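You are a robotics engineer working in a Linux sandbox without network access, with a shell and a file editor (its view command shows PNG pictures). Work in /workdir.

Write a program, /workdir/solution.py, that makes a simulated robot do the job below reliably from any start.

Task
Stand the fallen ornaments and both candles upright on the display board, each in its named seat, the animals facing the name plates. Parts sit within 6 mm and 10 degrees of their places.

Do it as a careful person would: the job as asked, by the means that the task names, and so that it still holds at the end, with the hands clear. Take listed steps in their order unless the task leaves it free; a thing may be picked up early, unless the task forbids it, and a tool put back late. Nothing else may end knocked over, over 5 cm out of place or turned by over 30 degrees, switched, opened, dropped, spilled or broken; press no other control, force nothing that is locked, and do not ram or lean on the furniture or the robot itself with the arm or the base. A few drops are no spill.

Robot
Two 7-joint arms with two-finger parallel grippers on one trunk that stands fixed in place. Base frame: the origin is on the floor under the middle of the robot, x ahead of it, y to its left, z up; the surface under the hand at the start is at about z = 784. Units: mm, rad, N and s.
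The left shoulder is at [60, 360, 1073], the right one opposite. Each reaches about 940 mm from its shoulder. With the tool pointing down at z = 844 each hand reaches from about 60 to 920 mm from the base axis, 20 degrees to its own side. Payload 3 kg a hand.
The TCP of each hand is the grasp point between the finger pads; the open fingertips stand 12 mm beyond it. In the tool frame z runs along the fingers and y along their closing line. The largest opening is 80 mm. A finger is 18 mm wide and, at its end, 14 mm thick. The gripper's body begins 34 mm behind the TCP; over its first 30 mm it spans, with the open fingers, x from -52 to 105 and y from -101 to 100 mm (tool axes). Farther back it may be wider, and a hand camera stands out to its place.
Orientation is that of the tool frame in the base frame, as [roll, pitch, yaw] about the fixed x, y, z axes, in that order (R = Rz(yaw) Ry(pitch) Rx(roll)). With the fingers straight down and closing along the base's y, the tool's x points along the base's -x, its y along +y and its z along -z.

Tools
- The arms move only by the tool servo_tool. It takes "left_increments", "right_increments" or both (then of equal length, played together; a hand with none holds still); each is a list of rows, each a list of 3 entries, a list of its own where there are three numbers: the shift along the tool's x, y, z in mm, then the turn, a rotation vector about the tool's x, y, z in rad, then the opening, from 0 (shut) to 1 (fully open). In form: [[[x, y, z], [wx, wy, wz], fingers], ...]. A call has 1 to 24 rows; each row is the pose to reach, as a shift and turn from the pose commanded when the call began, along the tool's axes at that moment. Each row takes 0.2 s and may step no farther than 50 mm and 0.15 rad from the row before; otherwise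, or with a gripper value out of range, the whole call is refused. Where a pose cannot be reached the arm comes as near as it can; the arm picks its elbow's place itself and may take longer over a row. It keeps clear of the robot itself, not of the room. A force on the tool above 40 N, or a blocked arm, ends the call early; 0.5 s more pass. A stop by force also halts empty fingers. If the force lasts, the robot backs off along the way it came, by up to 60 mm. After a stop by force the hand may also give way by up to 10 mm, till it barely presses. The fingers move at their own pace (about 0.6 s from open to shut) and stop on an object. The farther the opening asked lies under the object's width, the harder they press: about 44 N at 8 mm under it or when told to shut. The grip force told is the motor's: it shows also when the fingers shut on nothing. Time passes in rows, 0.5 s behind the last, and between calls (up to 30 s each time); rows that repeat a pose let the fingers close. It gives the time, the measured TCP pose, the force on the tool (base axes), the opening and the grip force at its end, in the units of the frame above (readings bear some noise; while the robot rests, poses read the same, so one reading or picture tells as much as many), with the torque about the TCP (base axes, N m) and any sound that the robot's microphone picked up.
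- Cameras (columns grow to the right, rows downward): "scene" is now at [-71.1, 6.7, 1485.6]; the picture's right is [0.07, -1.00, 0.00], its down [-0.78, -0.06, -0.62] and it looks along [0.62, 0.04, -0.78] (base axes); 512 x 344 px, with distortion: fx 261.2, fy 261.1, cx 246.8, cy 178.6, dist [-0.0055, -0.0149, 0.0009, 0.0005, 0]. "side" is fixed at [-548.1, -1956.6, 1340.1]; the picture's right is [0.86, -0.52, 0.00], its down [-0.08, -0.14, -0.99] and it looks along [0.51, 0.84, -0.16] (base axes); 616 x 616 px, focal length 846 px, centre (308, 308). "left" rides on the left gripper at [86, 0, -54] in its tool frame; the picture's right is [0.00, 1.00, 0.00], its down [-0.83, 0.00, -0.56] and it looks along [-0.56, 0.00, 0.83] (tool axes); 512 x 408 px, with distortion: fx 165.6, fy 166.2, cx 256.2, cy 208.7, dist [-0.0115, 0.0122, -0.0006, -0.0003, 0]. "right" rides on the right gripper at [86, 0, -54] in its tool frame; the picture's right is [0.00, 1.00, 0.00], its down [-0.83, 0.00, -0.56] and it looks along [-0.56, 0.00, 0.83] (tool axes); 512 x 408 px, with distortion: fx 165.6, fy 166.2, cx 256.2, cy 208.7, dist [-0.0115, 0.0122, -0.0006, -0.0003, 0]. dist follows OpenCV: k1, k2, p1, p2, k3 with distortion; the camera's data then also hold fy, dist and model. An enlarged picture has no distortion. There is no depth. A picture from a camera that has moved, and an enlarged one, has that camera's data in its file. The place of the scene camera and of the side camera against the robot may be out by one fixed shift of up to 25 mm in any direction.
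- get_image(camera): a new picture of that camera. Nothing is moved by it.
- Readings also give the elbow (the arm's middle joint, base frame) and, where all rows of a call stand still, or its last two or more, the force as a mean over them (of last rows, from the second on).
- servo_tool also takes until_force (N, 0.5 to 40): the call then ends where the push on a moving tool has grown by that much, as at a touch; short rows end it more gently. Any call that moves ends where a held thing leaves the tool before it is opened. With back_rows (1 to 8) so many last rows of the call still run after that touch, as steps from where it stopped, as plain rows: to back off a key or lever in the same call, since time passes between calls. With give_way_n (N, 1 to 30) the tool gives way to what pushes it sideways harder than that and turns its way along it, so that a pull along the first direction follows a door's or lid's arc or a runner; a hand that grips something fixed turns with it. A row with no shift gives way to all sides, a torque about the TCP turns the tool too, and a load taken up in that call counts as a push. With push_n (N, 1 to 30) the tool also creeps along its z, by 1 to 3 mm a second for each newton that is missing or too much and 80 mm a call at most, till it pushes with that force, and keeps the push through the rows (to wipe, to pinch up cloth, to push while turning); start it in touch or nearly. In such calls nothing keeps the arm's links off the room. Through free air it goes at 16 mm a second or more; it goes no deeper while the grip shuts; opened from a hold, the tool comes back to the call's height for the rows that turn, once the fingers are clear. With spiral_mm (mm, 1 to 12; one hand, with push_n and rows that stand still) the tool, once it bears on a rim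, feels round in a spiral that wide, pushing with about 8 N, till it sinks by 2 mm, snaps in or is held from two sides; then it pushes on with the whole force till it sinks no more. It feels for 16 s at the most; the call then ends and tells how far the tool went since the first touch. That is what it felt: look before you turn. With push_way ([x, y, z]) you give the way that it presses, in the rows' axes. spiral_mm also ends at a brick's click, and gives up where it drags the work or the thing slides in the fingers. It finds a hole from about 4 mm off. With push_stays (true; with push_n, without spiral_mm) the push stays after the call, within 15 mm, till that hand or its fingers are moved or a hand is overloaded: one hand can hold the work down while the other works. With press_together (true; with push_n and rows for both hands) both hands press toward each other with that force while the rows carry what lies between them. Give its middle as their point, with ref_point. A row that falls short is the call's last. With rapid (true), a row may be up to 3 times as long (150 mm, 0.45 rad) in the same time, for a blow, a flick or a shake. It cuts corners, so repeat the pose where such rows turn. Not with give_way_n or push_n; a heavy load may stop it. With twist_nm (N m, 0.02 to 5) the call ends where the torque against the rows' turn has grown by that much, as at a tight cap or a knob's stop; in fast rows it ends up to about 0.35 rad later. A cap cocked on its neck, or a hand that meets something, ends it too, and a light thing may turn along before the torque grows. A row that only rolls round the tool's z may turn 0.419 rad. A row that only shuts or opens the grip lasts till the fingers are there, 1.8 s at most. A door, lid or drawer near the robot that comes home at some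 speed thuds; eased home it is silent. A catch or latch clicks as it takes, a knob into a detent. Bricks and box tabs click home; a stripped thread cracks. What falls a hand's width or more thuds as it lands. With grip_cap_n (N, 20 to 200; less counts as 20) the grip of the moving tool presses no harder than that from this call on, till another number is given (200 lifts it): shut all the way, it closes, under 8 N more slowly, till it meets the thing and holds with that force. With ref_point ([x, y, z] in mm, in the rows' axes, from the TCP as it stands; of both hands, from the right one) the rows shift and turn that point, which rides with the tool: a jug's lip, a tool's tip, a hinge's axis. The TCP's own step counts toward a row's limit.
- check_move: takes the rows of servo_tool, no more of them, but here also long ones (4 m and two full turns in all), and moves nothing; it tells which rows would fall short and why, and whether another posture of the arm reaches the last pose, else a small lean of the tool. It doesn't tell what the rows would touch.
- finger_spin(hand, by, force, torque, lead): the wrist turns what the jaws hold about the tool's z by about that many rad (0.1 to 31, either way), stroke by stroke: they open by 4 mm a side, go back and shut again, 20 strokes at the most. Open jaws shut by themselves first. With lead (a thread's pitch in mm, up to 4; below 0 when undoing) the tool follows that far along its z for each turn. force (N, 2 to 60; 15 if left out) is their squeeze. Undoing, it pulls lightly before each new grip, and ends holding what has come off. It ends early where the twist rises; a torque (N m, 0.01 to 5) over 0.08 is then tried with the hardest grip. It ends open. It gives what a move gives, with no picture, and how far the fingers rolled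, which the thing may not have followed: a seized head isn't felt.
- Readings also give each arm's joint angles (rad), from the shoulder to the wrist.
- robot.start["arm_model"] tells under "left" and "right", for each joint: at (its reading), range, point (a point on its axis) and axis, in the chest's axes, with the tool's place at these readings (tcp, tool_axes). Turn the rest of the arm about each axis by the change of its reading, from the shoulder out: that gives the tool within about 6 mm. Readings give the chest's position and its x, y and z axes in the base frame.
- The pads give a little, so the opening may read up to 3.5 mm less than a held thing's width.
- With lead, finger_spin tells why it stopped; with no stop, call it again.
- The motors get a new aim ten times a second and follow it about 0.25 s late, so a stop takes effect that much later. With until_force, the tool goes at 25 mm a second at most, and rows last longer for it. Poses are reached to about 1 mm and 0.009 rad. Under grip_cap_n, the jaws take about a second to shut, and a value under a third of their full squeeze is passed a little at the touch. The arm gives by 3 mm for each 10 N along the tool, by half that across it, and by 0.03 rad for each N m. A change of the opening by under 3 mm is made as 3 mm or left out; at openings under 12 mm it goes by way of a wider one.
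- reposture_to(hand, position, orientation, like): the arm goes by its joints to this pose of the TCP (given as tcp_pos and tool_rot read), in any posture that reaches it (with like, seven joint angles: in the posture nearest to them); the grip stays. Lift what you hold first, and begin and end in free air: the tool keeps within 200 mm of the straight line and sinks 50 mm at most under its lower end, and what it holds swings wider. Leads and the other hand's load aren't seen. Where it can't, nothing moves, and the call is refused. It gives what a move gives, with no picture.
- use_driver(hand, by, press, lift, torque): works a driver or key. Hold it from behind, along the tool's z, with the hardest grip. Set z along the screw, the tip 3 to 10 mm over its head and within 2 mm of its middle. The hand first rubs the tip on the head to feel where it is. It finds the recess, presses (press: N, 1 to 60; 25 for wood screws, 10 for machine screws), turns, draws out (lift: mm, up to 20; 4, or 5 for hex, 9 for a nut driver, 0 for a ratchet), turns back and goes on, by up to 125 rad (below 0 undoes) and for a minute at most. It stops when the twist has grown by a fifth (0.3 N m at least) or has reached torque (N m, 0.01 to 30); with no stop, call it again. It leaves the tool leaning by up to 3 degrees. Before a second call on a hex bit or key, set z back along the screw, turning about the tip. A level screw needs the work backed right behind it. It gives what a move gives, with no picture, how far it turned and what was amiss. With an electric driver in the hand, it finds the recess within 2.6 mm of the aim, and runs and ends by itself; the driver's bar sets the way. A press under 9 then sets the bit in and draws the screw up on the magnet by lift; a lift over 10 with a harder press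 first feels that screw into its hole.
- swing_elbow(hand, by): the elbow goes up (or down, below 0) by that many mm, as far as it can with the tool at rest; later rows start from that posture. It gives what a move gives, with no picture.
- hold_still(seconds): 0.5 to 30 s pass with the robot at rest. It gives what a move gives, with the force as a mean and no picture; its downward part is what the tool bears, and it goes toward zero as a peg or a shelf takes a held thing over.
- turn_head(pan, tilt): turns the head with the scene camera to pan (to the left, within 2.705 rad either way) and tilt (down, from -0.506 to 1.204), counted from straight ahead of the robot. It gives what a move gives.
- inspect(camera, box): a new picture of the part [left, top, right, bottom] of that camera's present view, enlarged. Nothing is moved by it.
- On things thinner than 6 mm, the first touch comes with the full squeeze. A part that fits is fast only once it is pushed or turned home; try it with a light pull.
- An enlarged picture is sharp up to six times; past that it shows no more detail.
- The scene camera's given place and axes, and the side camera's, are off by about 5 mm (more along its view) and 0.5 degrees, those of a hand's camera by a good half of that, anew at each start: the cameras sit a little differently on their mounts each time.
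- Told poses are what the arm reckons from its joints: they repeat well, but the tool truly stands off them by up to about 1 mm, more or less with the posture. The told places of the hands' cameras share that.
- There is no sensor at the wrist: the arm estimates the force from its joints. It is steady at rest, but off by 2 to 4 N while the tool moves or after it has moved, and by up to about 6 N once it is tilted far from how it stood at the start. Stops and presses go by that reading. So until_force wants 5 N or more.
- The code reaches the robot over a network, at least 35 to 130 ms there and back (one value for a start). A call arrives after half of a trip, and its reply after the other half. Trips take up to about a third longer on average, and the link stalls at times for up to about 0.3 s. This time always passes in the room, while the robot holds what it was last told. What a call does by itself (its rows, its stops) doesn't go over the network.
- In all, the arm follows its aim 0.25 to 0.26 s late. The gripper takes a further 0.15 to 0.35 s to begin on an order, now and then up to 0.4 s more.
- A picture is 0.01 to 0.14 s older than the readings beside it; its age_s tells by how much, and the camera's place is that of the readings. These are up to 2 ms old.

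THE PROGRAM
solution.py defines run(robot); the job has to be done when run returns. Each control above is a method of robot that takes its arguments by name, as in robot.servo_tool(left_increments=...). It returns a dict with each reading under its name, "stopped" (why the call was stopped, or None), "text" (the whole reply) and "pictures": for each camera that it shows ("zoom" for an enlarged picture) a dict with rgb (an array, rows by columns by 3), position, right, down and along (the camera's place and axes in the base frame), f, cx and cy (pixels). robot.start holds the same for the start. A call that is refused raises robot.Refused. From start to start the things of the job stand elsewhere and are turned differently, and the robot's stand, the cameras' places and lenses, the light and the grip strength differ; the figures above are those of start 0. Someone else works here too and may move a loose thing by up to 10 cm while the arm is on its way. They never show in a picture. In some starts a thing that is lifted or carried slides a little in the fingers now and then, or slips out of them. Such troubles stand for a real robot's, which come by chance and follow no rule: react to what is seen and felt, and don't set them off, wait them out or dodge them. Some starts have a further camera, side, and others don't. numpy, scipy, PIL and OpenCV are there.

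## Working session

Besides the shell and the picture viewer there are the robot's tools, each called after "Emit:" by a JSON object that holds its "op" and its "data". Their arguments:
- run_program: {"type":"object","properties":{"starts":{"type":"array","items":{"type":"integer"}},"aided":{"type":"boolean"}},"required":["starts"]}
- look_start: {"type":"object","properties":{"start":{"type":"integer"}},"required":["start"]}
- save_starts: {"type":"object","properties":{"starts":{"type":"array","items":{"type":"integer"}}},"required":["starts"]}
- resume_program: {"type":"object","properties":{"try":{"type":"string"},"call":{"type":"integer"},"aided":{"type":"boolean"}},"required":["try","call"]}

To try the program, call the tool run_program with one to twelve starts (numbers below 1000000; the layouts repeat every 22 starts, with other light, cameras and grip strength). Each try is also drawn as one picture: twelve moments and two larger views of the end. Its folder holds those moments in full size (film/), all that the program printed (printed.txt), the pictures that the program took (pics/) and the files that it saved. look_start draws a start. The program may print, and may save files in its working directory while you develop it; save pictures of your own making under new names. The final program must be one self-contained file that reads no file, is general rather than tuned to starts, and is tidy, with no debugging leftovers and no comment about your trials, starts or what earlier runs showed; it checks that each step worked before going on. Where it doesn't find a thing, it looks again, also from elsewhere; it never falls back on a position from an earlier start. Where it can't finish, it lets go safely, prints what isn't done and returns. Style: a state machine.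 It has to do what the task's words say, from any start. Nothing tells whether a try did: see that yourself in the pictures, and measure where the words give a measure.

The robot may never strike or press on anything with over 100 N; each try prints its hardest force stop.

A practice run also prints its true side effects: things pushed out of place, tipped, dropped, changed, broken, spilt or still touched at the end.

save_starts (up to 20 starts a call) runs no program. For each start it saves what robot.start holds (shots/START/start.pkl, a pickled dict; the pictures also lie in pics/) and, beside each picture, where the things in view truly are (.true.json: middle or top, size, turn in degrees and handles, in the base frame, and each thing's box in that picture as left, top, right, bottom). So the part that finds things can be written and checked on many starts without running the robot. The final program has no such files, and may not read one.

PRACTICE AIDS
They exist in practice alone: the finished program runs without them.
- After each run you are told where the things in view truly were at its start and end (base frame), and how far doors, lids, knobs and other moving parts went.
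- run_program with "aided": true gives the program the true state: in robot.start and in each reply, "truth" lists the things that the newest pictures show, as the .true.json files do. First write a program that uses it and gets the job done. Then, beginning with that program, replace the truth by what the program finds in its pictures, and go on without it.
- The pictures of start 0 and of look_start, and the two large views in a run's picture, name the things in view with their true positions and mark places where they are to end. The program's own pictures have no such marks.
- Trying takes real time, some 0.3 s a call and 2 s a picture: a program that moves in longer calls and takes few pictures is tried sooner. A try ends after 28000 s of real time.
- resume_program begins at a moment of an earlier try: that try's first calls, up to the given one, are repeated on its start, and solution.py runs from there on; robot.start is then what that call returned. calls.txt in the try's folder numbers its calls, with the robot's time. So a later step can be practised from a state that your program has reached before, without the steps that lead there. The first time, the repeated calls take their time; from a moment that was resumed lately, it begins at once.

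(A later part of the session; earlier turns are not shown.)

```bash
cd /workdir && sed -n '110,120p;136,142p;240,258p;300,448p' runs/029_start13/log.txt | cut -c1-200
```

```text
route spray call 242 view 78 t 357 real 420
   plan spray left place cost 0.8 [ 368.   -4.  857.   33.  -90. -123.] None
place spray call 242 view 78 t 357 real 420
   watch (np.float64(2.9), array([254.,   1.,  87.])) 0.2s
   board [79, 80, 81] [ 8.6   3.36  0.   -0.   -0.   -0.96] 0.97
   board [79, 80, 81] [ 4.67 -0.62  0.   -0.   -0.   -0.97] 0.97
   board [79, 80, 81] [10.65 -1.79  0.   -0.   -0.   -1.21] 0.97
   board [79, 80, 81] [ 0.25 -0.01  0.   -0.   -0.   -0.03] 0.97
   BOARD MOVED [ 4.67 -0.62  0.   -0.   -0.   -0.97]
lift spray call 253 view 82 t 378 real 453
route spray call 253 view 82 t 378 real 453
survey spray call 277 view 94 t 404 real 496
   board [95, 96, 97] [ 3.51  0.77 -0.   -0.   -0.   -1.04] 0.96
   board [95, 96, 97] [-4.5   0.62 -0.   -0.   -0.    0.96] 0.96
   board [95, 96, 97] [-0.24  0.2  -0.   -0.   -0.    0.03] 0.96
   board [95, 96, 97] [ 0.01  0.   -0.   -0.   -0.   -0.  ] 0.96
   BOARD MOVED [-4.5   0.62 -0.   -0.   -0.    0.96]
   panda SEAT; rhino SEAT; lion SEAT; spray [369.  -5. 838.]; candle [827.  92. 810.]; candle [799. -65. 817.]; tiger [ 854. -158.  803.]; flowers [ 660. -308.  818.]
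   grip 70.9 72.2 24.0 [-2.9, 4.4, -1.0]
shift flowers call 477 view 150 t 705 real 845
recover flowers call 482 view 150 t 715 real 855
survey flowers call 482 view 150 t 715 real 855
   panda SEAT; rhino SEAT; lion SEAT; spray SEAT; candle SEAT; candle SEAT; tiger [ 853. -158.  801.]; flowers [ 640. -370.  816.]
choose  call 485 view 151 t 720 real 860
   locate tiger [152, 151] [0.86 0.6 ] moved [1.78 0.55] err[-0.5 -1.4  1.5] tilt 88/87 yaw 168/168.0
   locate flowers [154, 153] [0.72 0.53] moved [2.03 3.36] err[-102.1   67.5  -60.8] tilt 84/84 yaw -13/-104.0
   plan tiger right lay cost 18.0 [ 854. -151.  806.  178.   10.  168.] at [ 8.  3. 37.] lean 90 w 28
pick tiger call 494 view 155 t 734 real 877
   locate tiger [155, 152, 151] [0.87 0.86 0.59] moved [0.36 0.39] err[-0.6 -1.1  1.4] tilt 87/87 yaw 168/168.0
   grip off [-0.8 -1.   0.1 -0.2  0.1 -0.1] force [-0.2, 2.5, -0.9]
   grip 31.0 28.2 24.0 [-0.4, 2.7, -0.5]
lift tiger call 502 view 156 t 750 real 890
      stop 503 servo_tool right stopped in row 6 (right hand): the held thing left the tool; the comma [ 854.5 -151.3  835.6] [-0.8  1.8 -0.7]
   TROUBLE the tiger slipped out of the right hand
recover tiger call 503 view 156 t 752 real 892
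survey tiger call 504 view 156 t 753 real 893
   panda SEAT; rhino SEAT; lion SEAT; spray SEAT; candle SEAT; candle SEAT; tiger [ 849. -173.  802.]; flowers [ 640. -372.  816.]
   load tiger [179, 180] [0.86 0.86] moved [-0.2 -0.8 -0.8 -0.1  0.3  0.3] err[ 0.1 -1.1  0.3] tilt 0/0 yaw 180/180.0 w 32.9 0.6s
   load tiger [181, 182] [0.85 0.84] moved [-0.  -0.1  0.9 -0.7  0.3 -0.2] err[ 0.5 -1.3  0.5] tilt 1/0 yaw -180/-180.0 w 32.9 0.5s
      stop 608 servo_tool right stopped in row 8 (right hand): the force on the tool changed by as muc [ 549.6 -284.6  831.2] [-0.9  0.7  2.8]
      stop 609 servo_tool right stopped in row 3 (right hand): the force on the tool changed by as muc [ 549.3 -284.8  831.1] [-1.   0.8  2.4]
   lower 0.5 [-0.3  0.2 -0.5 -0.3  0.1 -0.2] [-1.0, 0.8, 2.4]
   load tiger [183, 184] [0.87 0.86] moved [-0.1  0.  -0.5 -0.1  0.6  0. ] err[ 0.6 -1.2  0.2] tilt 1/0 yaw -180/-180.0 w 32.9 0.5s
   sits True [-0.2 -0.5  1.2 -0.4 -0.7  0.1] err[ 0.6 -1.2  0.2] tilt 1/0 yaw -180/-180.0
verify tiger call 615 view 187 t 913 real 1088
   locate tiger [185, 186] [0.86 0.8 ] moved [1.04 0.75] err[ 0.2 -2.   0.5] tilt 0/0 yaw 180/-180.0
   sits True [-0.7 -0.2  0.5 -0.7 -0.3 -0.1] err[-0.1 -1.7 -0.5] tilt 1/0 yaw 180/-180.0
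survey tiger call 615 view 187 t 913 real 1089
   panda SEAT; rhino SEAT; lion SEAT; spray SEAT; candle SEAT; candle SEAT; tiger SEAT; flowers [ 639. -372.  816.]
choose  call 621 view 188 t 923 real 1097
   locate flowers [189, 188] [0.71 0.62] moved [0.99 0.49] err[-102.2   67.2  -61.1] tilt 84/84 yaw -10/-104.0
   plan flowers right lay cost 15.5 [ 660. -377.  837.  179.   36.  166.] at [-19.   0.  64.] lean 120 w 72
pick flowers call 625 view 190 t 928 real 1104
   locate flowers [190, 189, 188] [0.91 0.54 0.47] moved [0.94 3.37] err[-102.3   68.   -61.5] tilt 81/84 yaw -13/-104.0
   grip off [-0.2 -0.5  0.1 -0.1 -0.1 -0. ] force [-3.3, 2.9, 1.2]
   grip 70.9 72.2 24.0 [-4.0, 2.9, 1.3]
lift flowers call 631 view 191 t 940 real 1115
      stop 633 servo_tool right stopped in row 9 (right hand): the held thing left the tool; the comma [ 614.1 -372.3  889.7] [-1.7  2.3  0.4]
   TROUBLE the flowers slipped out of the right hand
recover flowers call 633 view 191 t 945 real 1121
survey flowers call 634 view 191 t 946 real 1121
   panda SEAT; rhino SEAT; lion SEAT; spray SEAT; candle SEAT; candle SEAT; tiger SEAT; flowers [ 621. -379.  818.]
choose  call 638 view 193 t 950 real 1128
   locate flowers [194, 193] [0.49 0.53] moved [3.78 3.68] err[-88.   72.6 -62.4] tilt 87/89 yaw -53/-110.0
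   plan flowers right lay cost 15.0 [ 640. -382.  840. -178.   33.  161.] at [-19.   0.  64.] lean 120 w 72
pick flowers call 642 view 195 t 956 real 1134
   locate flowers [195, 194, 193] [0.78 0.11 0.23] moved [18.63  0.68] err[-100.4   80.5  -51. ] tilt 88/89 yaw -60/-110.0
pick flowers call 646 view 196 t 962 real 1140
   locate flowers [196, 195, 194, 193] [0.87 0.8  0.11 0.24] moved [0.5  0.07] err[-100.3   80.6  -50.5] tilt 88/89 yaw -60/-110.0
   grip off [ 0.5  0.1 -0.5 -0.2  0.1  0.1] force [-2.0, 3.6, 0.1]
   grip 70.5 72.2 23.9 [-2.3, 3.4, 1.2]
lift flowers call 651 view 197 t 972 real 1149
route flowers call 654 view 197 t 979 real 1159
   plan flowers right place cost 0.9 [ 352.  141.  839. -178.   32.   41.] None
place flowers call 654 view 197 t 979 real 1159
   watch (np.float64(6.2), array([296., -87., 139.])) 0.4s
   load flowers [198, 199] [0.76 0.49] moved [ 0.  -0.1  1.7  0.3  0.4  0. ] err[118.1  47.1 -53.7] tilt 88/88 yaw 175/130.0 w 70.5 2.2s
   load flowers [200, 201] [0.72 0.5 ] moved [-0.5 -0.1  0.9  1.5  2.5  1.5] err[118.8  47.5 -53.1] tilt 91/88 yaw 115/130.0 w 70.5 2.1s
   load flowers [202, 203] [0.71 0.52] moved [ 0.8  0.6 -0.  -1.5 -2.6 -1.4] err[114.2  48.4 -60. ] tilt 85/85 yaw -151/132.0 w 70.5 2.2s
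      stop 677 servo_tool right stopped in row 9 (right hand): the force on the tool changed by as muc [353.1 142.1 840.2] [-0.2 -1.5 -4.3]
      stop 678 servo_tool right stopped in row 3 (right hand): the force on the tool changed by as muc [353.2 141.8 840.3] [ 0.1 -1.4 -3.4]
   lower -1.4 [ 1.1  0.4  0.9 -0.3  0.1 -0.1] [0.1, -1.4, -3.4]
   load flowers [204, 205] [0.8  0.57] moved [ 0.4 -0.5 -0.9  0.1 -4.6  1.7] err[115.4  44.3 -62.2] tilt 83/84 yaw -149/130.0 w 70.5 2.4s
verify flowers call 684 view 208 t 1020 real 1228
   locate flowers [206, 207] [0.83 0.74] moved [3.26 1.45] err[114.7  44.6 -62. ] tilt 83/84 yaw -150/131.0
survey flowers call 684 view 208 t 1020 real 1228
      hop astray left [-0.11 -1.58  0.18  2.56  0.07  2.08 -0.18] [ 0.45 -1.5   0.1   2.56 -0.05  2.08  0.32]
      hop astray left [-0.11 -1.58  0.18  2.56  0.07  2.08 -0.18] [ 0.45 -1.5   0.1   2.56 -0.05  2.08  0.32]
      hop astray left [-0.11 -1.58  0.18  2.56  0.07  2.08 -0.18] [ 0.45 -1.5   0.1   2.56 -0.05  2.08  0.32]
   panda SEAT; rhino SEAT; lion SEAT; spray SEAT; candle SEAT; candle SEAT; tiger SEAT; flowers [366. 155. 815.]
choose  call 694 view 209 t 1038 real 1244
   locate flowers [210, 209] [0.85 0.33] moved [1.59 0.53] err[115.6  44.6 -60.7] tilt 84/84 yaw -152/131.0
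   plan flowers left pass cost 12.6 [ 366.  153.  836. -179.   16.   41.] at [-19.   0.  44.] lean 100 w 66
pick flowers call 698 view 211 t 1045 real 1262
   locate flowers [211, 210, 209] [0.85 0.76 0.33] moved [0.44 0.28] err[115.4  44.9 -60.8] tilt 84/84 yaw -149/131.0
   grip off [-0.4  0.4 -0.2 -0.1  0.2  0. ] force [0.5, -0.9, 0.3]
   grip 65.9 66.0 24.1 [0.6, -0.4, 0.1]
lift flowers call 704 view 212 t 1066 real 1277
route flowers call 705 view 212 t 1068 real 1280
   plan flowers left pass_on cost 5.5 [403.  11. 968. 180.  65.  30.] at [19. -0. 64.] lean 80 w 71
pass_on flowers call 705 view 212 t 1068 real 1281
   load flowers [212, 213] [0.76 0.6 ] moved [-0.8 -0.  -0.6 -0.8  3.3  0.1] err[  55.4  -16.6 -126. ] tilt 38/38 yaw -149/120.0 w 65.5 2.1s
   grip off [ 0.8 -0.   0.  -0.1 -0.1  0.3] force [-5.6, 2.9, -0.1]
   grip 69.9 71.1 24.2 [-5.5, 2.8, -0.1]
route flowers call 729 view 214 t 1112 real 1339
   plan flowers right place cost 2.7 [ 549. -382.  859.  180.  -80. -180.] None
place flowers call 729 view 214 t 1112 real 1339
      stop 735 reposture_to right stopped (right hand): the arm was blocked; the commanded pose is now t [ 542.6 -383.2  906.6] [-0.6 -2.5 -7.3]
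      HOPFAIL right [ 0.3   0.76 -0.06  1.58 -0.69  2.24 -0.07] [-0.02  1.01 -0.01  1.14 -0.04  2.38 -0.04] [ 0.05  0.99 -0.01  1.2  -0.2   2.37 -0.1 ] -51.0 -75.0 -67.0 other [-0.2  -1.01 -0.02  2.85
   TROUBLE stopped (right hand): the arm was blocked; the commanded pose is now the measured one
recover flowers call 735 view 214 t 1124 real 1354
lift flowers call 740 view 214 t 1137 real 1372
      stop 741 servo_tool right stopped in row 8 (right hand): the force on the tool changed by as muc [ 344.4 -379.  1105.5] [  2.2  -3.7 -10.4]
      stop 742 servo_tool right stopped in row 2 (right hand): the force on the tool changed by as muc [ 344.2 -379.3 1107. ] [-0.5 -3.8 -1.9]
      stop 743 servo_tool right stopped in row 3 (right hand): the force on the tool changed by as muc [ 344.6 -379.3 1108.3] [ 2.4 -4.  -8.1]
      stop 744 servo_tool right stopped in row 2 (right hand): the force on the tool changed by as muc [ 344.5 -379.2 1110.5] [-1.1 -4.1 -3.2]
      stop 745 servo_tool right stopped in row 2 (right hand): the force on the tool changed by as muc [ 345.9 -379.6 1109.1] [ 3.4 -4.4 -9.2]
route flowers call 745 view 214 t 1144 real 1380
   plan flowers right place cost 2.6 [ 530. -401.  859.  180.  -80.   90.] None
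place flowers call 745 view 214 t 1144 real 1380
      stop 746 servo_tool right stopped in row 3 (right hand): the force on the tool changed by as muc [ 345.  -379.7 1113.1] [ 0.4 -4.2 -4.9]
      stop 747 servo_tool right stopped in row 2 (right hand): the force on the tool changed by as muc [ 343.9 -379.5 1115.9] [-1.9 -2.7 -3.5]
      stop 748 servo_tool right stopped in row 2 (right hand): the force on the tool changed by as muc [ 344.4 -379.3 1116.9] [-1.3 -4.5 -3. ]
      stop 749 servo_tool right stopped in row 3 (right hand): the force on the tool changed by as muc [ 344.5 -379.8 1121.4] [-0.8 -3.9 -3.3]
      stop 750 servo_tool right stopped in row 2 (right hand): the force on the tool changed by as muc [ 345.8 -379.5 1121.2] [ 3.7 -2.7 -9.4]
   watch (np.float64(7.6), array([160., 297.,  70.])) 0.4s
   board [214] [ 0.16 -0.13  0.   -0.   -0.   -0.11] 0.53
   load flowers [215, 216] [0.36 0.61] moved [-10.5   0.7   5.1   3.6   1.6  -1.1] err[ 51.6 -67.7 -81.5] tilt 2/25 yaw -87/-177.0 w 71.6 2.9s
   load flowers [217, 218] [0.32 0.62] moved [ 0.8  0.6 -1.1  0.9  0.   1.5] err[ 46.2 -73.3 -77.8] tilt 2/27 yaw -89/-180.0 w 71.6 3.0s
   load flowers [219, 220] [0.35 0.63] moved [ 6.7  1.9 -1.6  0.7 -0.   1.7] err[ 47.  -73.1 -71.7] tilt 2/26 yaw -89/179.0 w 71.6 3.0s
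      stop 774 servo_tool right stopped in row 3 (right hand): the force on the tool changed by as muc [ 527.5 -403.4  871. ] [-1.2  0.1  0.7]
      stop 775 servo_tool right stopped in row 3 (right hand): the force on the tool changed by as muc [ 527.6 -403.4  870.9] [-2.4  0.   1.4]
   lower 8.5 [ 8.1  1.2 -2.1  0.1 -0.1 -0. ] [-2.4, 0.0, 1.4]
   load flowers [221, 222] [0.4  0.59] moved [-7.6  2.   5.1  1.1 -8.   2.8] err[ 47.1 -81.5 -92.3] tilt 9/29 yaw -89/178.0 w 70.7 3.0s
   load flowers [223, 224] [0.31 0.51] moved [ 2.2  0.8 -0.5 -0.3  2.3 -1.1] err[ 54.  -66.7 -96.5] tilt 3/23 yaw -90/176.0 w 70.7 3.1s
   load flowers [225, 226] [0.31 0.55] moved [ -1.2   2.3  -3.5   4.3 -17.8   0.7] err[  51.6  -86.2 -101.6] tilt 18/25 yaw -87/176.0 w 70.7 3.5s
lift flowers call 787 view 227 t 1200 real 1481
route flowers call 788 view 227 t 1202 real 1484
abandon flowers call 788 view 227 t 1202 real 1484
      stop 789 servo_tool right stopped in row 11 (right hand): the force on the tool changed by as mu [ 524.  -406.9  870.3] [-2.4  0.7 -3.4]
      stop 790 servo_tool right stopped in row 1 (right hand): the force on the tool changed by as muc [ 523.8 -407.1  870.5] [-2.1  0.6 -3.4]
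   TROUBLE there was no way on for the flowers
recover flowers call 792 view 227 t 1211 real 1494
survey flowers call 792 view 227 t 1211 real 1494
   panda SEAT; rhino SEAT; lion [ 523. -209.  827.]; spray SEAT; candle SEAT; candle SEAT; tiger SEAT; flowers [ 529. -397.  831.]
choose  call 823 view 242 t 1251 real 1540
   locate lion [243, 242] [0.88 0.37] moved [1.95 0.55] err[ 0.9 -0.6 -0.7] tilt 0/0 yaw -180/180.0
   sits True [-0.2 -0.2  0.7  0.5  1.1  0.6] err[ 1.1 -0.5 -0.5] tilt 1/0 yaw -179/180.0
survey lion call 826 view 244 t 1256 real 1546
   panda SEAT; rhino SEAT; lion SEAT; spray SEAT; candle SEAT; candle SEAT; tiger SEAT; flowers [ 529. -397.  831.]
choose  call 831 view 247 t 1262 real 1554
   locate flowers [248, 247] [0.62 0.43] moved [14.01 10.41] err[  39.4 -123.4  -95.1] tilt 27/36 yaw -90/174.0
   plan flowers right stand cost 4.2 [ 536. -401.  848. -179.  -53.   89.] at [19. -0. 64.] lean 80 w 71
pick flowers call 835 view 249 t 1268 real 1560
   TROUBLE the flowers is not where it was
recover flowers call 841 view 254 t 1274 real 1570
survey flowers call 841 view 254 t 1274 real 1570
   panda SEAT; rhino SEAT; lion SEAT; spray SEAT; candle SEAT; candle SEAT; tiger SEAT; flowers [ 502. -229.  825.]
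choose  call 847 view 258 t 1281 real 1577
      HOPFAIL right [-0.02 -0.55 -0.01  2.63 -0.01  1.06 -1.07] [ 0.16 -0.09  0.    2.41  0.    0.81 -1.93] [ 0.18 -0.1  -0.02  2.39  0.04  0.85 -1.96] 145.0 65.0 72.0 other [-0.2  -1.   -0.03  2.85 -
   TROUBLE the right hand did not arrive
recover flowers call 850 view 259 t 1287 real 1582
survey flowers call 850 view 259 t 1287 real 1582
   panda SEAT; rhino SEAT; lion SEAT; spray SEAT; candle None; candle SEAT; tiger SEAT; flowers [ 504. -131.  831.]
choose  call 903 view 283 t 1358 real 1660
      HOPFAIL right [ 0.12 -0.44  0.02  2.49 -0.02  1.09 -1.77] [ 0.43  0.12  0.07  2.13 -0.01  0.89 -3.33] [ 0.4   0.1   0.11  2.13 -0.04  0.88 -3.3 ] 186.0 55.0 63.0 other [-0.2  -1.   -0.02  2.85 -
   TROUBLE the right hand did not arrive
recover flowers call 909 view 284 t 1371 real 1672
survey flowers call 909 view 284 t 1371 real 1672
   panda SEAT; rhino SEAT; lion SEAT; spray SEAT; candle [ 532. -157.  822.]; candle SEAT; tiger SEAT; flowers [638.  25. 818.]
choose  call 935 view 299 t 1401 real 1710
   TROUBLE the candle is not where it was
recover candle call 942 view 305 t 1405 real 1717
survey candle call 942 view 305 t 1405 real 1717
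   panda SEAT; rhino SEAT; lion [ 545. -123.  827.]; spray SEAT; candle [ 536. -151.  823.]; candle SEAT; tiger [ 524. -236.  816.]; flowers [638.  25. 818.]
choose  call 970 view 323 t 1439 real 1753
   TROUBLE the lion is not where it was
recover lion call 976 view 328 t 1444 real 1764
survey lion call 976 view 328 t 1444 real 1764
   panda SEAT; rhino SEAT; lion [ 545. -124.  827.]; spray SEAT; candle [ 533. -149.  822.]; candle SEAT; tiger [ 524. -236.  816.]; flowers [638.  26. 818.]
choose  call 990 view 339 t 1462 real 1785
   locate lion [340, 339] [0.44 0.37] moved [21.3  32.74] err[-42.   50.7  11.1] tilt 166/84 yaw -163/-92.0
   locate candle [342, 341] [0.72 0.2 ] moved [6.42 8.94] err[  4.1 -24.3  -5.4] tilt 96/9 yaw 28/10.0
   locate tiger [344, 343] [0.77 0.77] moved [2.57 0.85] err[ 0.6 -1.1  0.2] tilt 89/87 yaw -172/-172.0
finish tiger call 1000 view 345 t 1478 real 1806
end 1002 345 1484.7 1810.4556686878204 271.952424086
```

View /workdir/runs/029_start13/film.png

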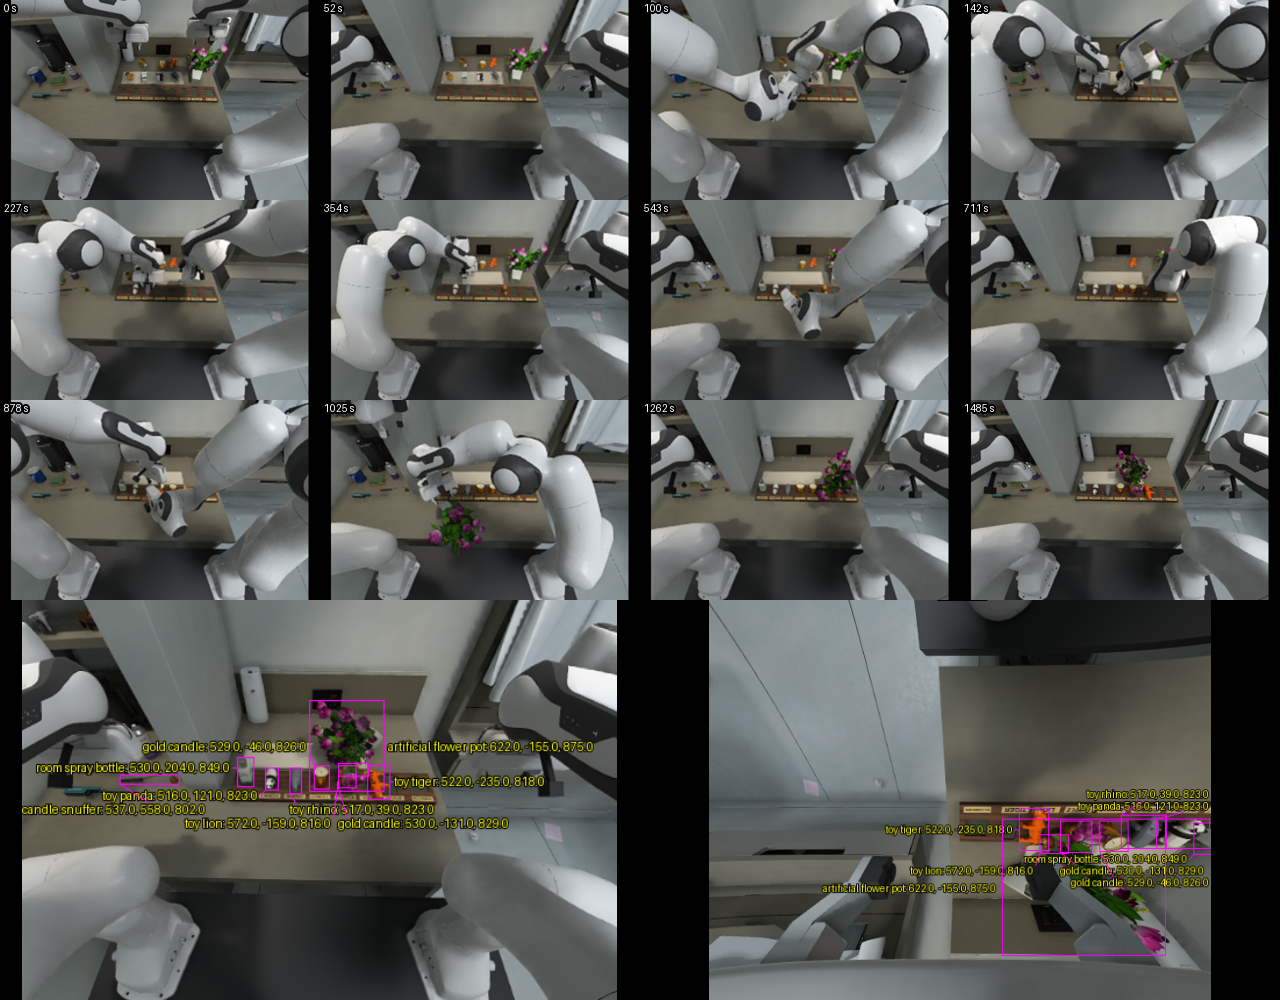

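```bash
cd /workdir && for s in 1 2 3 4 5 6 8; do echo == $s; grep -n "TROUBLE\|HOPFAIL\|astray\|SOUND\|BOARD\|left the tool" runs/029_start$s/log.txt | cut -c1-170; done; grep -n -B22 "TROUBLE the spray does not" runs/029_start6/log.txt | cut -c1-180
```

```text
== 1
23:      hop astray left [ 0.89  0.03 -0.49  2.67 -0.6   0.23  0.14] [ 0.49  0.03 -0.09  2.67 -0.62  0.25  0.16]
24:      hop astray left [ 0.89  0.03 -0.49  2.67 -0.6   0.23  0.14] [ 0.49  0.03 -0.09  2.67 -0.62  0.25  0.16]
149:   TROUBLE the candle is not where it was
167:      stop 369 reposture_to left stopped (left hand): the held thing left the tool; the commanded pose  [628.5  79.9 885.5] [ 1.3 -0.6  4. ]
168:      HOPFAIL left [ 0.5   1.06 -0.08  1.07 -0.64  1.3  -1.03] [ 0.55  0.43  0.05  1.79  0.17  1.45 -0.46] [ 0.55  0.82 -0.02  1.29 -0.24  1.57 -0.73] 28.0 74.0 47.0 
169:   TROUBLE the candle slipped out of the left hand
278:      hop astray right [ 0.05 -1.5   0.49  2.69  0.1   1.74  0.37] [ 0.35 -1.36  0.37  2.69 -0.07  1.74  0.65]
== 2
79:      stop 197 reposture_to left stopped (left hand): the held thing left the tool; the commanded pose  [570.9 186.4 870.9] [-1.3  0.1 -0.8]
80:      HOPFAIL left [ 0.16  0.64  0.07  1.78 -0.05  0.74 -2.79] [ 0.4   0.4   0.07  1.96 -0.35  1.42 -1.69] [ 0.41  0.44  0.01  1.98 -0.37  1.09 -1.89] 34.0 61.0 42.0 o
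81:   TROUBLE the spray slipped out of the left hand
87:   TROUBLE the spray is not where it was
103:      stop 238 reposture_to left stopped (left hand): the held thing left the tool; the commanded pose  [368.2 145.3 889.7] [1.4 1.5 2.4]
104:      HOPFAIL left [ 0.88  0.29 -0.01  2.4  -0.99  1.43 -0.98] [ 1.1   0.22  0.03  2.68 -1.45  1.43 -0.24] [ 1.07  0.22  0.07  2.68 -1.45  1.44 -0.24] 38.0 45.0 45.0 
105:   TROUBLE stopped (left hand): the held thing left the tool; the commanded pose is now the measured one
111:      HOPFAIL left [ 1.07  0.22  0.07  2.68 -1.45  1.44 -0.24] [ 1.14  0.19  0.03  2.74 -1.94  1.32 -0.2 ] [ 1.08  0.18  0.08  2.74 -1.94  1.32 -0.21] 45.0 45.0 45.0 
112:   TROUBLE the spray slipped out of the left hand
128:      stop 264 reposture_to left stopped (left hand): the held thing left the tool; the commanded pose  [515.9 204.8 960.9] [-0.2  1.3  0.3]
129:      HOPFAIL left [ 0.62 -0.06  0.16  2.7   0.03  0.5  -0.8 ] [ 0.13 -0.07  0.11  2.44  0.    0.67  1.74] [ 0.29 -0.07  0.03  2.48  0.05  0.65  1.27] 30.0 52.0 55.0 
130:   TROUBLE the spray slipped out of the left hand
202:      stop 410 reposture_to left stopped (left hand): the held thing left the tool; the commanded pose  [715.   71.3 874. ] [-1.3  0.6  1.8]
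203:      HOPFAIL left [ 0.32  1.02  0.03  1.09  0.05  0.87 -0.4 ] [ 0.4   0.62  0.03  1.75  0.03  0.6  -0.21] [ 0.4   0.67  0.01  1.67  0.05  0.62 -0.25] 32.0 45.0 43.0 
204:   TROUBLE the candle slipped out of the left hand
327:      stop 659 reposture_to right stopped (right hand): the held thing left the tool; the commanded pose [734.7  27.5 904.3] [-0.5 -0.4  2. ]
328:      HOPFAIL right [ 0.53  0.99 -0.1   1.11 -0.19  0.76  0.89] [ 0.67  0.48 -0.03  1.87  0.29  0.56  0.45] [ 0.58  0.78 -0.07  1.42  0.01  0.67  0.72] 34.0 66.0 74.0
329:   TROUBLE the tiger slipped out of the right hand
== 3
== 4
== 5
72:   TROUBLE the spray is not where it was
== 6
133:   TROUBLE the spray does not stand in its seat
212:   TROUBLE the candle does not stand in its seat
241:   TROUBLE the candle does not stand in its seat
== 8
222:   TROUBLE the spray does not stand in its seat
383:      hop astray right [ 0.64 -1.56  0.72  2.64  0.28  1.55  0.27] [ 0.96 -1.31  0.61  2.65  0.02  1.49  0.59]
111-   sits False [ 0.4  0.5  6.3  1.1 -0.2  2.5] err[1.6 0.9 4.7] tilt 1/1 yaw 2/-4.0
112-   load spray [93, 94] [0.73 0.72] moved [-1.6 -0.8  3.8 -2.3 -0.6  3. ] err[ 2.   2.  -0.2] tilt 1/1 yaw -4/-6.0 w 35.0 0.4s
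113-   load spray [95, 96] [0.72 0.71] moved [-0.2  0.1  0.8  0.2 -0.2 -0.5] err[0.9 2.7 0.4] tilt 0/1 yaw 0/-3.0 w 35.0 0.4s
114-      stop 280 servo_tool left stopped in row 5 (left hand): the force on the tool changed by as much [528.9 353.1 875.3] [-0.1 -0.4  1.5]
115-      stop 281 servo_tool left stopped in row 3 (left hand): the force on the tool changed by as much [528.9 353.2 875.3] [-1.   0.5  0.6]
116-   lower 6.9 [ 4.   0.  -5.6 -0.  -0.2  0.4] [-1.0, 0.5, 0.6]
117-   load spray [97, 98] [0.72 0.59] moved [-0.3 -0.2  1.3  0.2 -0.1 -0.3] err[ 0.9  2.5 -1.9] tilt 0/1 yaw -0/-4.0 w 35.0 0.8s
118-   load spray [99, 100] [0.75 0.67] moved [-1.4  0.1 -0.7  1.5  4.4  0.4] err[ 0.6  3.  -2. ] tilt 4/1 yaw 1/-3.0 w 35.0 0.8s
119-   load spray [101, 102] [0.72 0.74] moved [ 2.1  0.6 -1.4 -1.9 -4.7  0.6] err[1.2 2.3 0.8] tilt 5/5 yaw -2/-4.0 w 35.0 0.4s
120-      stop 292 servo_tool left stopped in row 4 (left hand): the force on the tool changed by as much [531.5 353.9 875.3] [-1.4 -0.6  1.5]
121-      stop 293 servo_tool left stopped in row 3 (left hand): the force on the tool changed by as much [531.6 353.4 875.2] [-1.7  0.   0.6]
122-   lower 7.8 [ 4.6  0.6 -6.3 -0.   0.2 -0. ] [-1.7, 0.0, 0.6]
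123-   load spray [103, 104] [0.75 0.72] moved [-0.2 -0.8  0.7 -0.2 -0.   0.1] err[ 0.6  2.4 -0.5] tilt 0/1 yaw -0/-3.0 w 35.0 0.4s
124-   load spray [105, 106] [0.7  0.73] moved [-0.2  0.2 -0.   0.1  0.3 -0.4] err[ 1.1  2.7 -0.6] tilt 1/1 yaw 0/-3.0 w 35.0 0.4s
125-      stop 303 servo_tool left stopped in row 7 (left hand): the force on the tool changed by as much [527.5 353.9 869.8] [-0.5  0.3  1.3]
126-      stop 304 servo_tool left stopped in row 4 (left hand): the force on the tool changed by as much [527.  353.5 869.8] [-0.8  0.3  0.5]
127-   lower 1.5 [ 0.8  0.3 -1.3 -0.3  0.3  0.1] [-0.8, 0.3, 0.5]
128-   load spray [107, 108] [0.61 0.61] moved [ 0.2  1.3 -1.2  1.8  0.1 -1.3] err[2.1 1.7 1.1] tilt 1/1 yaw 2/-3.0 w 35.0 0.8s
129-   sits True [-1.5 -0.3  2.7  0.5  0.3  1.9] err[2.1 1.7 1.1] tilt 1/1 yaw 2/-3.0
130-verify spray call 310 view 111 t 418 real 513
131-   locate spray [109, 110] [0.89 0.25] moved [7.01 0.93] err[-1.7  7.2 -2.3] tilt 0/0 yaw 1/-3.0
132-   sits False [ 2.8 -5.1  2.6 -3.4 -3.  -2.2] err[2.5 0.6 0.9] tilt 5/0 yaw -2/-3.0
133:   TROUBLE the spray does not stand in its seat
```

```bash
cd /workdir && wc -l src/*.py && cat src/10_geometry.py src/30_arm.py
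```

```text
   166 src/10_geometry.py
   158 src/30_arm.py
   278 src/35_shapes.py
    44 src/36_room.py
   239 src/40_hand.py
   152 src/50_camera.py
    94 src/52_board.py
   202 src/54_finder.py
    82 src/60_cell.py
    92 src/62_reach.py
   102 src/64_survey.py
   171 src/66_search.py
   252 src/70_plans.py
   156 src/80_skills.py
   164 src/90_job.py
  2352 total
import functools
import itertools
import math

import cv2
import numpy as np
from scipy import ndimage
from scipy.sparse.csgraph import dijkstra
from scipy.spatial.distance import cdist
from scipy.spatial.transform import Rotation


class Trouble(Exception):
    """A step did not work; the state machine recovers and looks again."""


class Refusal(Trouble):
    """The robot would not do a call, and nothing has moved."""


# ------------------------------------------------------------------ geometry

DEG = math.pi / 180
X, Y, Z = np.eye(3)
HANDS = ("left", "right")


def unit(v):
    v = np.asarray(v, float)
    return v / np.linalg.norm(v, axis=-1, keepdims=True)


def turn(axis, degrees):
    return Rotation.from_rotvec(np.asarray(axis, float) * degrees * DEG).as_matrix()


def rotvec(matrix):
    return Rotation.from_matrix(matrix).as_rotvec()


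def euler(matrix):
    """Roll, pitch and yaw."""
    yaw = math.atan2(matrix[1, 0], matrix[0, 0])
    rest = turn(Z, -yaw / DEG) @ matrix
    return [math.atan2(-rest[1, 2], rest[1, 1]), math.atan2(-rest[2, 0], rest[0, 0]), yaw]


def pose(rotation=None, position=(0, 0, 0)):
    result = np.eye(4)
    if rotation is not None:
        result[:3, :3] = rotation
    result[:3, 3] = position
    return result


def inverse(frame):
    return np.linalg.inv(frame)


def apply(frames, points):
    """Points (n, 3) or one point through one frame or a stack of frames."""
    points = np.asarray(points, float)
    moved = np.atleast_2d(points) @ np.swapaxes(frames[..., :3, :3], -1, -2) + frames[..., None, :3, 3]
    return moved[..., 0, :] if points.ndim == 1 else moved


def shifted(frame, shift):
    """The frame moved along the base axes."""
    return pose(None, shift) @ frame


def backed(tool, distance):
    """The tool drawn back along its fingers."""
    return tool @ pose(None, (0, 0, -distance))


def twist(change):
    """A small motion from a shift and a rotation vector."""
    return pose(Rotation.from_rotvec(change[3:]).as_matrix(), change[:3])


def difference(a, b, at=(0, 0, 0)):
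    """Distance in mm (of the point 'at') and angle in degrees between two frames."""
    angle = np.linalg.norm(rotvec(a[:3, :3].T @ b[:3, :3])) / DEG
    return float(np.linalg.norm(apply(a, at) - apply(b, at))), float(angle)


def departs(a, b, distance, angle, at=(0, 0, 0)):
    return np.greater(difference(a, b, at), (distance, angle)).any()


def nearest(frames, frame):
    return min(frames, key=lambda one: difference(one, frame)[1])


def tool_pose(position, approach, closing):
    z = unit(approach)
    y = unit(closing - z * np.dot(closing, z))
    return pose(np.column_stack([np.cross(y, z), y, z]), position)


def looking(eye, target):
    """A frame at the eye whose z points at the target."""
    sight = unit(target - eye)
    return tool_pose(eye, sight, np.eye(3)[np.abs(sight).argmin()])


def hanging(position, yaw=0, lean=0):
    """The tool pointing down, turned about the vertical and leant toward its camera."""
    return pose(turn(Z, yaw) @ turn(Y, 180 - lean), position)


class Boxes:
    """Oriented boxes, each given as (frame, lower corner, upper corner)."""

    def __init__(self, boxes):
        self.boxes = [(frame, np.array(low, float), np.array(high, float)) for frame, low, high in boxes]
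        self.axes = np.hstack([frame[:3, :3] for frame, _, _ in self.boxes])
        self.offset = np.hstack([apply(frame, (low + high) / 2) @ frame[:3, :3] for frame, low, high in self.boxes])
        self.half = np.array([(high - low) / 2 for _, low, high in self.boxes])

    def distance(self, points):
        """Signed distance of each point to the nearest box."""
        out = np.abs(points @ self.axes - self.offset).reshape(points.shape[:-1] + self.half.shape) - self.half
        deepest = np.maximum(np.maximum(out[..., 0], out[..., 1]), out[..., 2])
        out = np.maximum(out, 0)
        return (np.sqrt(np.einsum("...i,...i->...", out, out)) + np.minimum(deepest, 0)).min(-1)

    def cut(self, eye, points, grow):
        """Whether a box, grown a little, lies between the eye and each point."""
        start = (eye @ self.axes - self.offset).reshape(self.half.shape)
        way = ((points - eye) @ self.axes).reshape((-1,) + self.half.shape)
        way[way == 0] = 1e-9
        middle, spread = -start / way, (self.half + grow) / np.abs(way)
        enter, leave = (middle - spread).max(2), (middle + spread).min(2)
        return ((enter < leave) & (enter > 0) & (enter < 1.02)).any(1)

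    def edge_points(self, spacing):
        points = []
        for frame, low, high in self.boxes:
            counts = np.ceil((high - low) / spacing).astype(int) + 1
            grid = np.array(list(itertools.product(*map(np.linspace, low, high, counts))))
            points.append(apply(frame, grid[((grid == low) | (grid == high)).sum(1) >= 2]))
        return np.vstack(points)

    def moved(self, frame):
        return [(frame @ own, low, high) for own, low, high in self.boxes]


def move_balls(frames, balls):
    centres = apply(frames, balls[:, :3])
    return np.concatenate([centres, np.broadcast_to(balls[:, 3:], centres.shape[:-1] + (1,))], -1)


def screened(eye, points, balls):
    """Whether a ball lies between the eye and each point."""
    centres, ranges = balls[:, :3] - eye, np.linalg.norm(points - eye, axis=1, keepdims=True)
    along = ((points - eye) / ranges) @ centres.T
    return (((centres ** 2).sum(1) - along ** 2 < (balls[:, 3] + 1) ** 2) & (along > 0) & (along < ranges)).any(1)


def ball_gaps(moving, fixed):
    """Least gap between each set of moving balls (n, k, 4) and the fixed balls (m, 4)."""
    flat = moving.reshape(-1, 4)
    gaps = (cdist(flat[:, :3], fixed[:, :3]) - fixed[:, 3]).min(1) - flat[:, 3]
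    return gaps.reshape(moving.shape[:2]).min(1)


# ------------------------------------------------------- the robot's own body

OPENING = 80.0
PAD_MIDDLE, FINGERTIP = 3.0, 12.0
WRIST_BALLS = np.array([(0, 0, -135, 46), (0, 0, -175, 46), (0, 0, -210, 47), (42, 55, -140, 30),
                        (42, -55, -140, 30), (0, 80, -120, 16), (0, -80, -120, 16)], float)


class Gripper:
    """The hand's outline in its tool frame, for one opening."""

    known = {}

    def __init__(self, opening):
        half, same = opening / 2, np.eye(4)
        fingers = [(side, low, high) for side in (same, pose(turn(Z, 180))) for low, high in (
            ((-9, half, -7), (9, half + 14, FINGERTIP)),
            ((-10, half + 3, -15), (10, half + 20, -7)),
            ((-10.5, half + 3, -34), (10.5, half + 26.5, -15)))]
        body = [(same, (-20, -101, -46), (20, 101, -34)),
                (same, (-25, -102, -114), (25, 102, -46)),
                (same, (-53, -16, -84), (-25, 16, -41)),
                (pose(turn(Y, -34), (90.5, 0, -64.5)), (-12.5, -16, -16), (12.5, 16, 16)),
                (pose(turn(Y, -21), (52, 0, -82)), (-30, -7, -7), (30, 7, 7))]
        self.in_view = Boxes(fingers + [(same, (-20, -101, -46), (11, 101, -35.5))])
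        self.boxes = Boxes(fingers + body)
        self.points = np.pad(self.boxes.edge_points(26), ((0, 0), (0, 1)))
        self.fine_points = np.pad(self.boxes.edge_points(6), ((0, 0), (0, 1)))

    @classmethod
    def at(cls, opening):
        opening = round(float(np.clip(opening, 0, OPENING)))
        if opening not in cls.known:
            cls.known[opening] = cls(opening)
        return cls.known[opening]


class Obstacles:
    """Boxes and balls that a hand, its arm and its load have to keep clear of."""

    def __init__(self, boxes, balls):
        self.boxes = Boxes(boxes)
        self.balls = np.vstack(list(balls) + [[(0, 0, -1e4, 0)]])

    def near(self, balls, reach=60):
        centres, radii = balls[..., :3].reshape(-1, 3), balls[..., 3:].reshape(-1, 1)
        low, high = (centres - radii).min(0) - reach, (centres + radii).max(0) + reach
        inside = ((self.balls[:, :3] + self.balls[:, 3:] > low) & (self.balls[:, :3] - self.balls[:, 3:] < high)).all(1)
        inside[-1] = True
        return self.balls[inside]

    def hide(self, eye, points):
        return screened(eye, points, self.balls) | self.boxes.cut(eye, points, 0)

    def ball_gap(self, balls):
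        """Clearance of each set of balls (n, k, 4)."""
        to_boxes = (self.boxes.distance(balls[..., :3]) - balls[..., 3]).min(1)
        return np.minimum(to_boxes, ball_gaps(balls, self.near(balls)))

    def hand_gap(self, tools, opening):
        """Clearance of the gripper and its wrist at each tool pose (n, 4, 4)."""
        gripper = Gripper.at(opening)
        points = move_balls(tools, gripper.points)
        near = self.near(points)
        to_balls = (gripper.boxes.distance(apply(inverse(tools), near[:, :3])) - near[:, 3]).min(1)
        to_boxes = self.boxes.distance(points[..., :3]).min(1)
        return np.minimum(np.minimum(to_balls, to_boxes), self.ball_gap(move_balls(tools, WRIST_BALLS)))


class Arm:
    """Kinematics and rough outline of one arm, from the robot's arm model."""

    REST = np.array([0, -0.3, 0, 2.2, 0, 1.2, -0.4])
    STIFFNESS = np.array([0.05, 0.1, 0.6, 0, 0.15, 0, 0.02])
    ELBOW_STRETCHED = 0.64

    def __init__(self, model, chest):
        self.at = np.array(model["at"])
        self.low, self.high = np.array(model["range"]).T
        self.low[3] = self.ELBOW_STRETCHED
        self.points = apply(chest, model["point"])
        self.axes = unit(model["axis"]) @ chest[:3, :3].T
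        self.tool = chest @ pose(Rotation.from_matrix(np.array(model["tool_axes"]).T).as_matrix(), model["tcp"])
        self.cross = np.array([np.cross(np.eye(3), axis) for axis in self.axes])
        self.shoulder = self.points[1]
        self.column = np.array([(*(self.shoulder - Z * drop), radius)
                                for drop, radius in ((0, 125), (110, 70), (190, 75), (270, 100))])
        upper, elbow, wrist = self.points[2], self.points[3], self.points[4]
        back = self.axes[4] * np.sign(self.axes[4] @ (elbow - wrist))
        inward = -self.axes[5] * np.sign(self.shoulder[1])
        balls = [(2, self.shoulder + (upper - self.shoulder) * t, 66) for t in (0.45, 0.75)]
        balls += [(3, elbow + self.axes[3] * side, 62) for side in (-50, 50)]
        balls += [(4, wrist + back * along + inward * side, radius) for along, side, radius in (
            (330, 0, 62), (270, 0, 60), (215, 15, 60), (165, 60, 50), (115, 82, 44), (65, 88, 46),
            (0, 78, 55), (0, 30, 56), (0, 0, 54))]
        self.link = np.array([link for link, _, _ in balls])
        self.balls = np.array([(*centre, radius) for _, centre, radius in balls])

    def links(self, joints):
        """Motion of each link from the model's posture: (n, 7, 4, 4) for joints (n, 7)."""
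        angle = (joints - self.at)[..., None, None]
        steps = np.zeros(joints.shape + (4, 4))
        steps[..., :3, :3] = np.eye(3) + np.sin(angle) * self.cross + (1 - np.cos(angle)) * (self.cross @ self.cross)
        steps[..., :3, 3] = self.points - np.einsum("nkij,kj->nki", steps[..., :3, :3], self.points)
        steps[..., 3, 3] = 1
        for k in range(1, 7):
            steps[:, k] = steps[:, k - 1] @ steps[:, k]
        return steps

    def outline(self, joints):
        """Tool poses and the balls of the links."""
        links = self.links(joints)
        own = links[:, self.link]
        balls = np.tile(self.balls, (len(joints), 1, 1))
        balls[..., :3] = np.einsum("nkij,kj->nki", own[..., :3, :3], self.balls[:, :3]) + own[..., :3, 3]
        return links[:, 6] @ self.tool, balls

    def refine(self, tools, joints, rounds, relax):
        """Damped least squares from the given joints; returns the joints and which of them arrived."""
        joints = joints.copy()
        for k in range(rounds):
            links = self.links(joints)
            now = links[:, 6] @ self.tool
            error = np.hstack([(tools[:, :3, 3] - now[:, :3, 3]) / 300,
                               rotvec(tools[:, :3, :3] @ np.swapaxes(now[:, :3, :3], 1, 2))])
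            axes = np.einsum("nkij,kj->nki", links[..., :3, :3], self.axes)
            points = np.einsum("nkij,kj->nki", links[..., :3, :3], self.points) + links[..., :3, 3]
            jacobian = np.concatenate([np.cross(axes, now[:, None, :3, 3] - points) / 300, axes], 2)
            pull = np.zeros_like(joints)
            if relax and k < rounds - 6:
                pull = 0.6 * self.STIFFNESS * (self.REST - joints)
                pull += np.maximum(0, self.low + 0.4 - joints) - np.maximum(0, joints - self.high + 0.4)
            rest = error - np.einsum("nki,nk->ni", jacobian, pull)
            solved = np.linalg.solve(np.swapaxes(jacobian, 1, 2) @ jacobian + 1e-3 * np.eye(6), rest[..., None])
            step = pull + (jacobian @ solved)[..., 0]
            step *= np.minimum(1, 0.5 / np.maximum(np.abs(step).max(1, keepdims=True), 1e-9))
            joints = np.clip(joints + step, self.low + 0.08, self.high - 0.08)
        return joints, np.linalg.norm(error, axis=1) < 0.003

    def postures(self, tools):
        """Several postures for each tool pose (n, k, 7) and their costs (n, k), infinite where there is none."""
        seeds = np.array([(0, 0.1, 0, 2.0, q5, 1.2, q7) for q5 in (-1.2, 1.2) for q7 in (-2.6, -0.8, 1.0)])
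        seeds = np.tile(seeds, (len(tools), 1, 1))
        wrist = apply(tools, (0, 0, -200)) - self.shoulder
        seeds[..., 0] = np.arctan2(wrist[:, 1], wrist[:, 0])[:, None] * self.axes[0, 2]
        joints, found = self.refine(np.repeat(tools, seeds.shape[1], 0), seeds.reshape(-1, 7), 32, True)
        return joints.reshape(seeds.shape), np.where(found, self.awkwardness(joints), np.inf).reshape(seeds.shape[:2])

    def awkwardness(self, joints):
        slack = np.minimum(joints - self.low, self.high - joints)
        return (self.STIFFNESS * (joints - self.REST) ** 2 + 20 * np.maximum(0, 0.4 - slack) ** 2).sum(-1)

    def follow(self, joints, tools):
        """Joints along a run of tool poses, or None where the arm cannot follow."""
        path, found = self.refine(tools, np.tile(joints, (len(tools), 1)), 14, False)
        return path if found.all() else None
```

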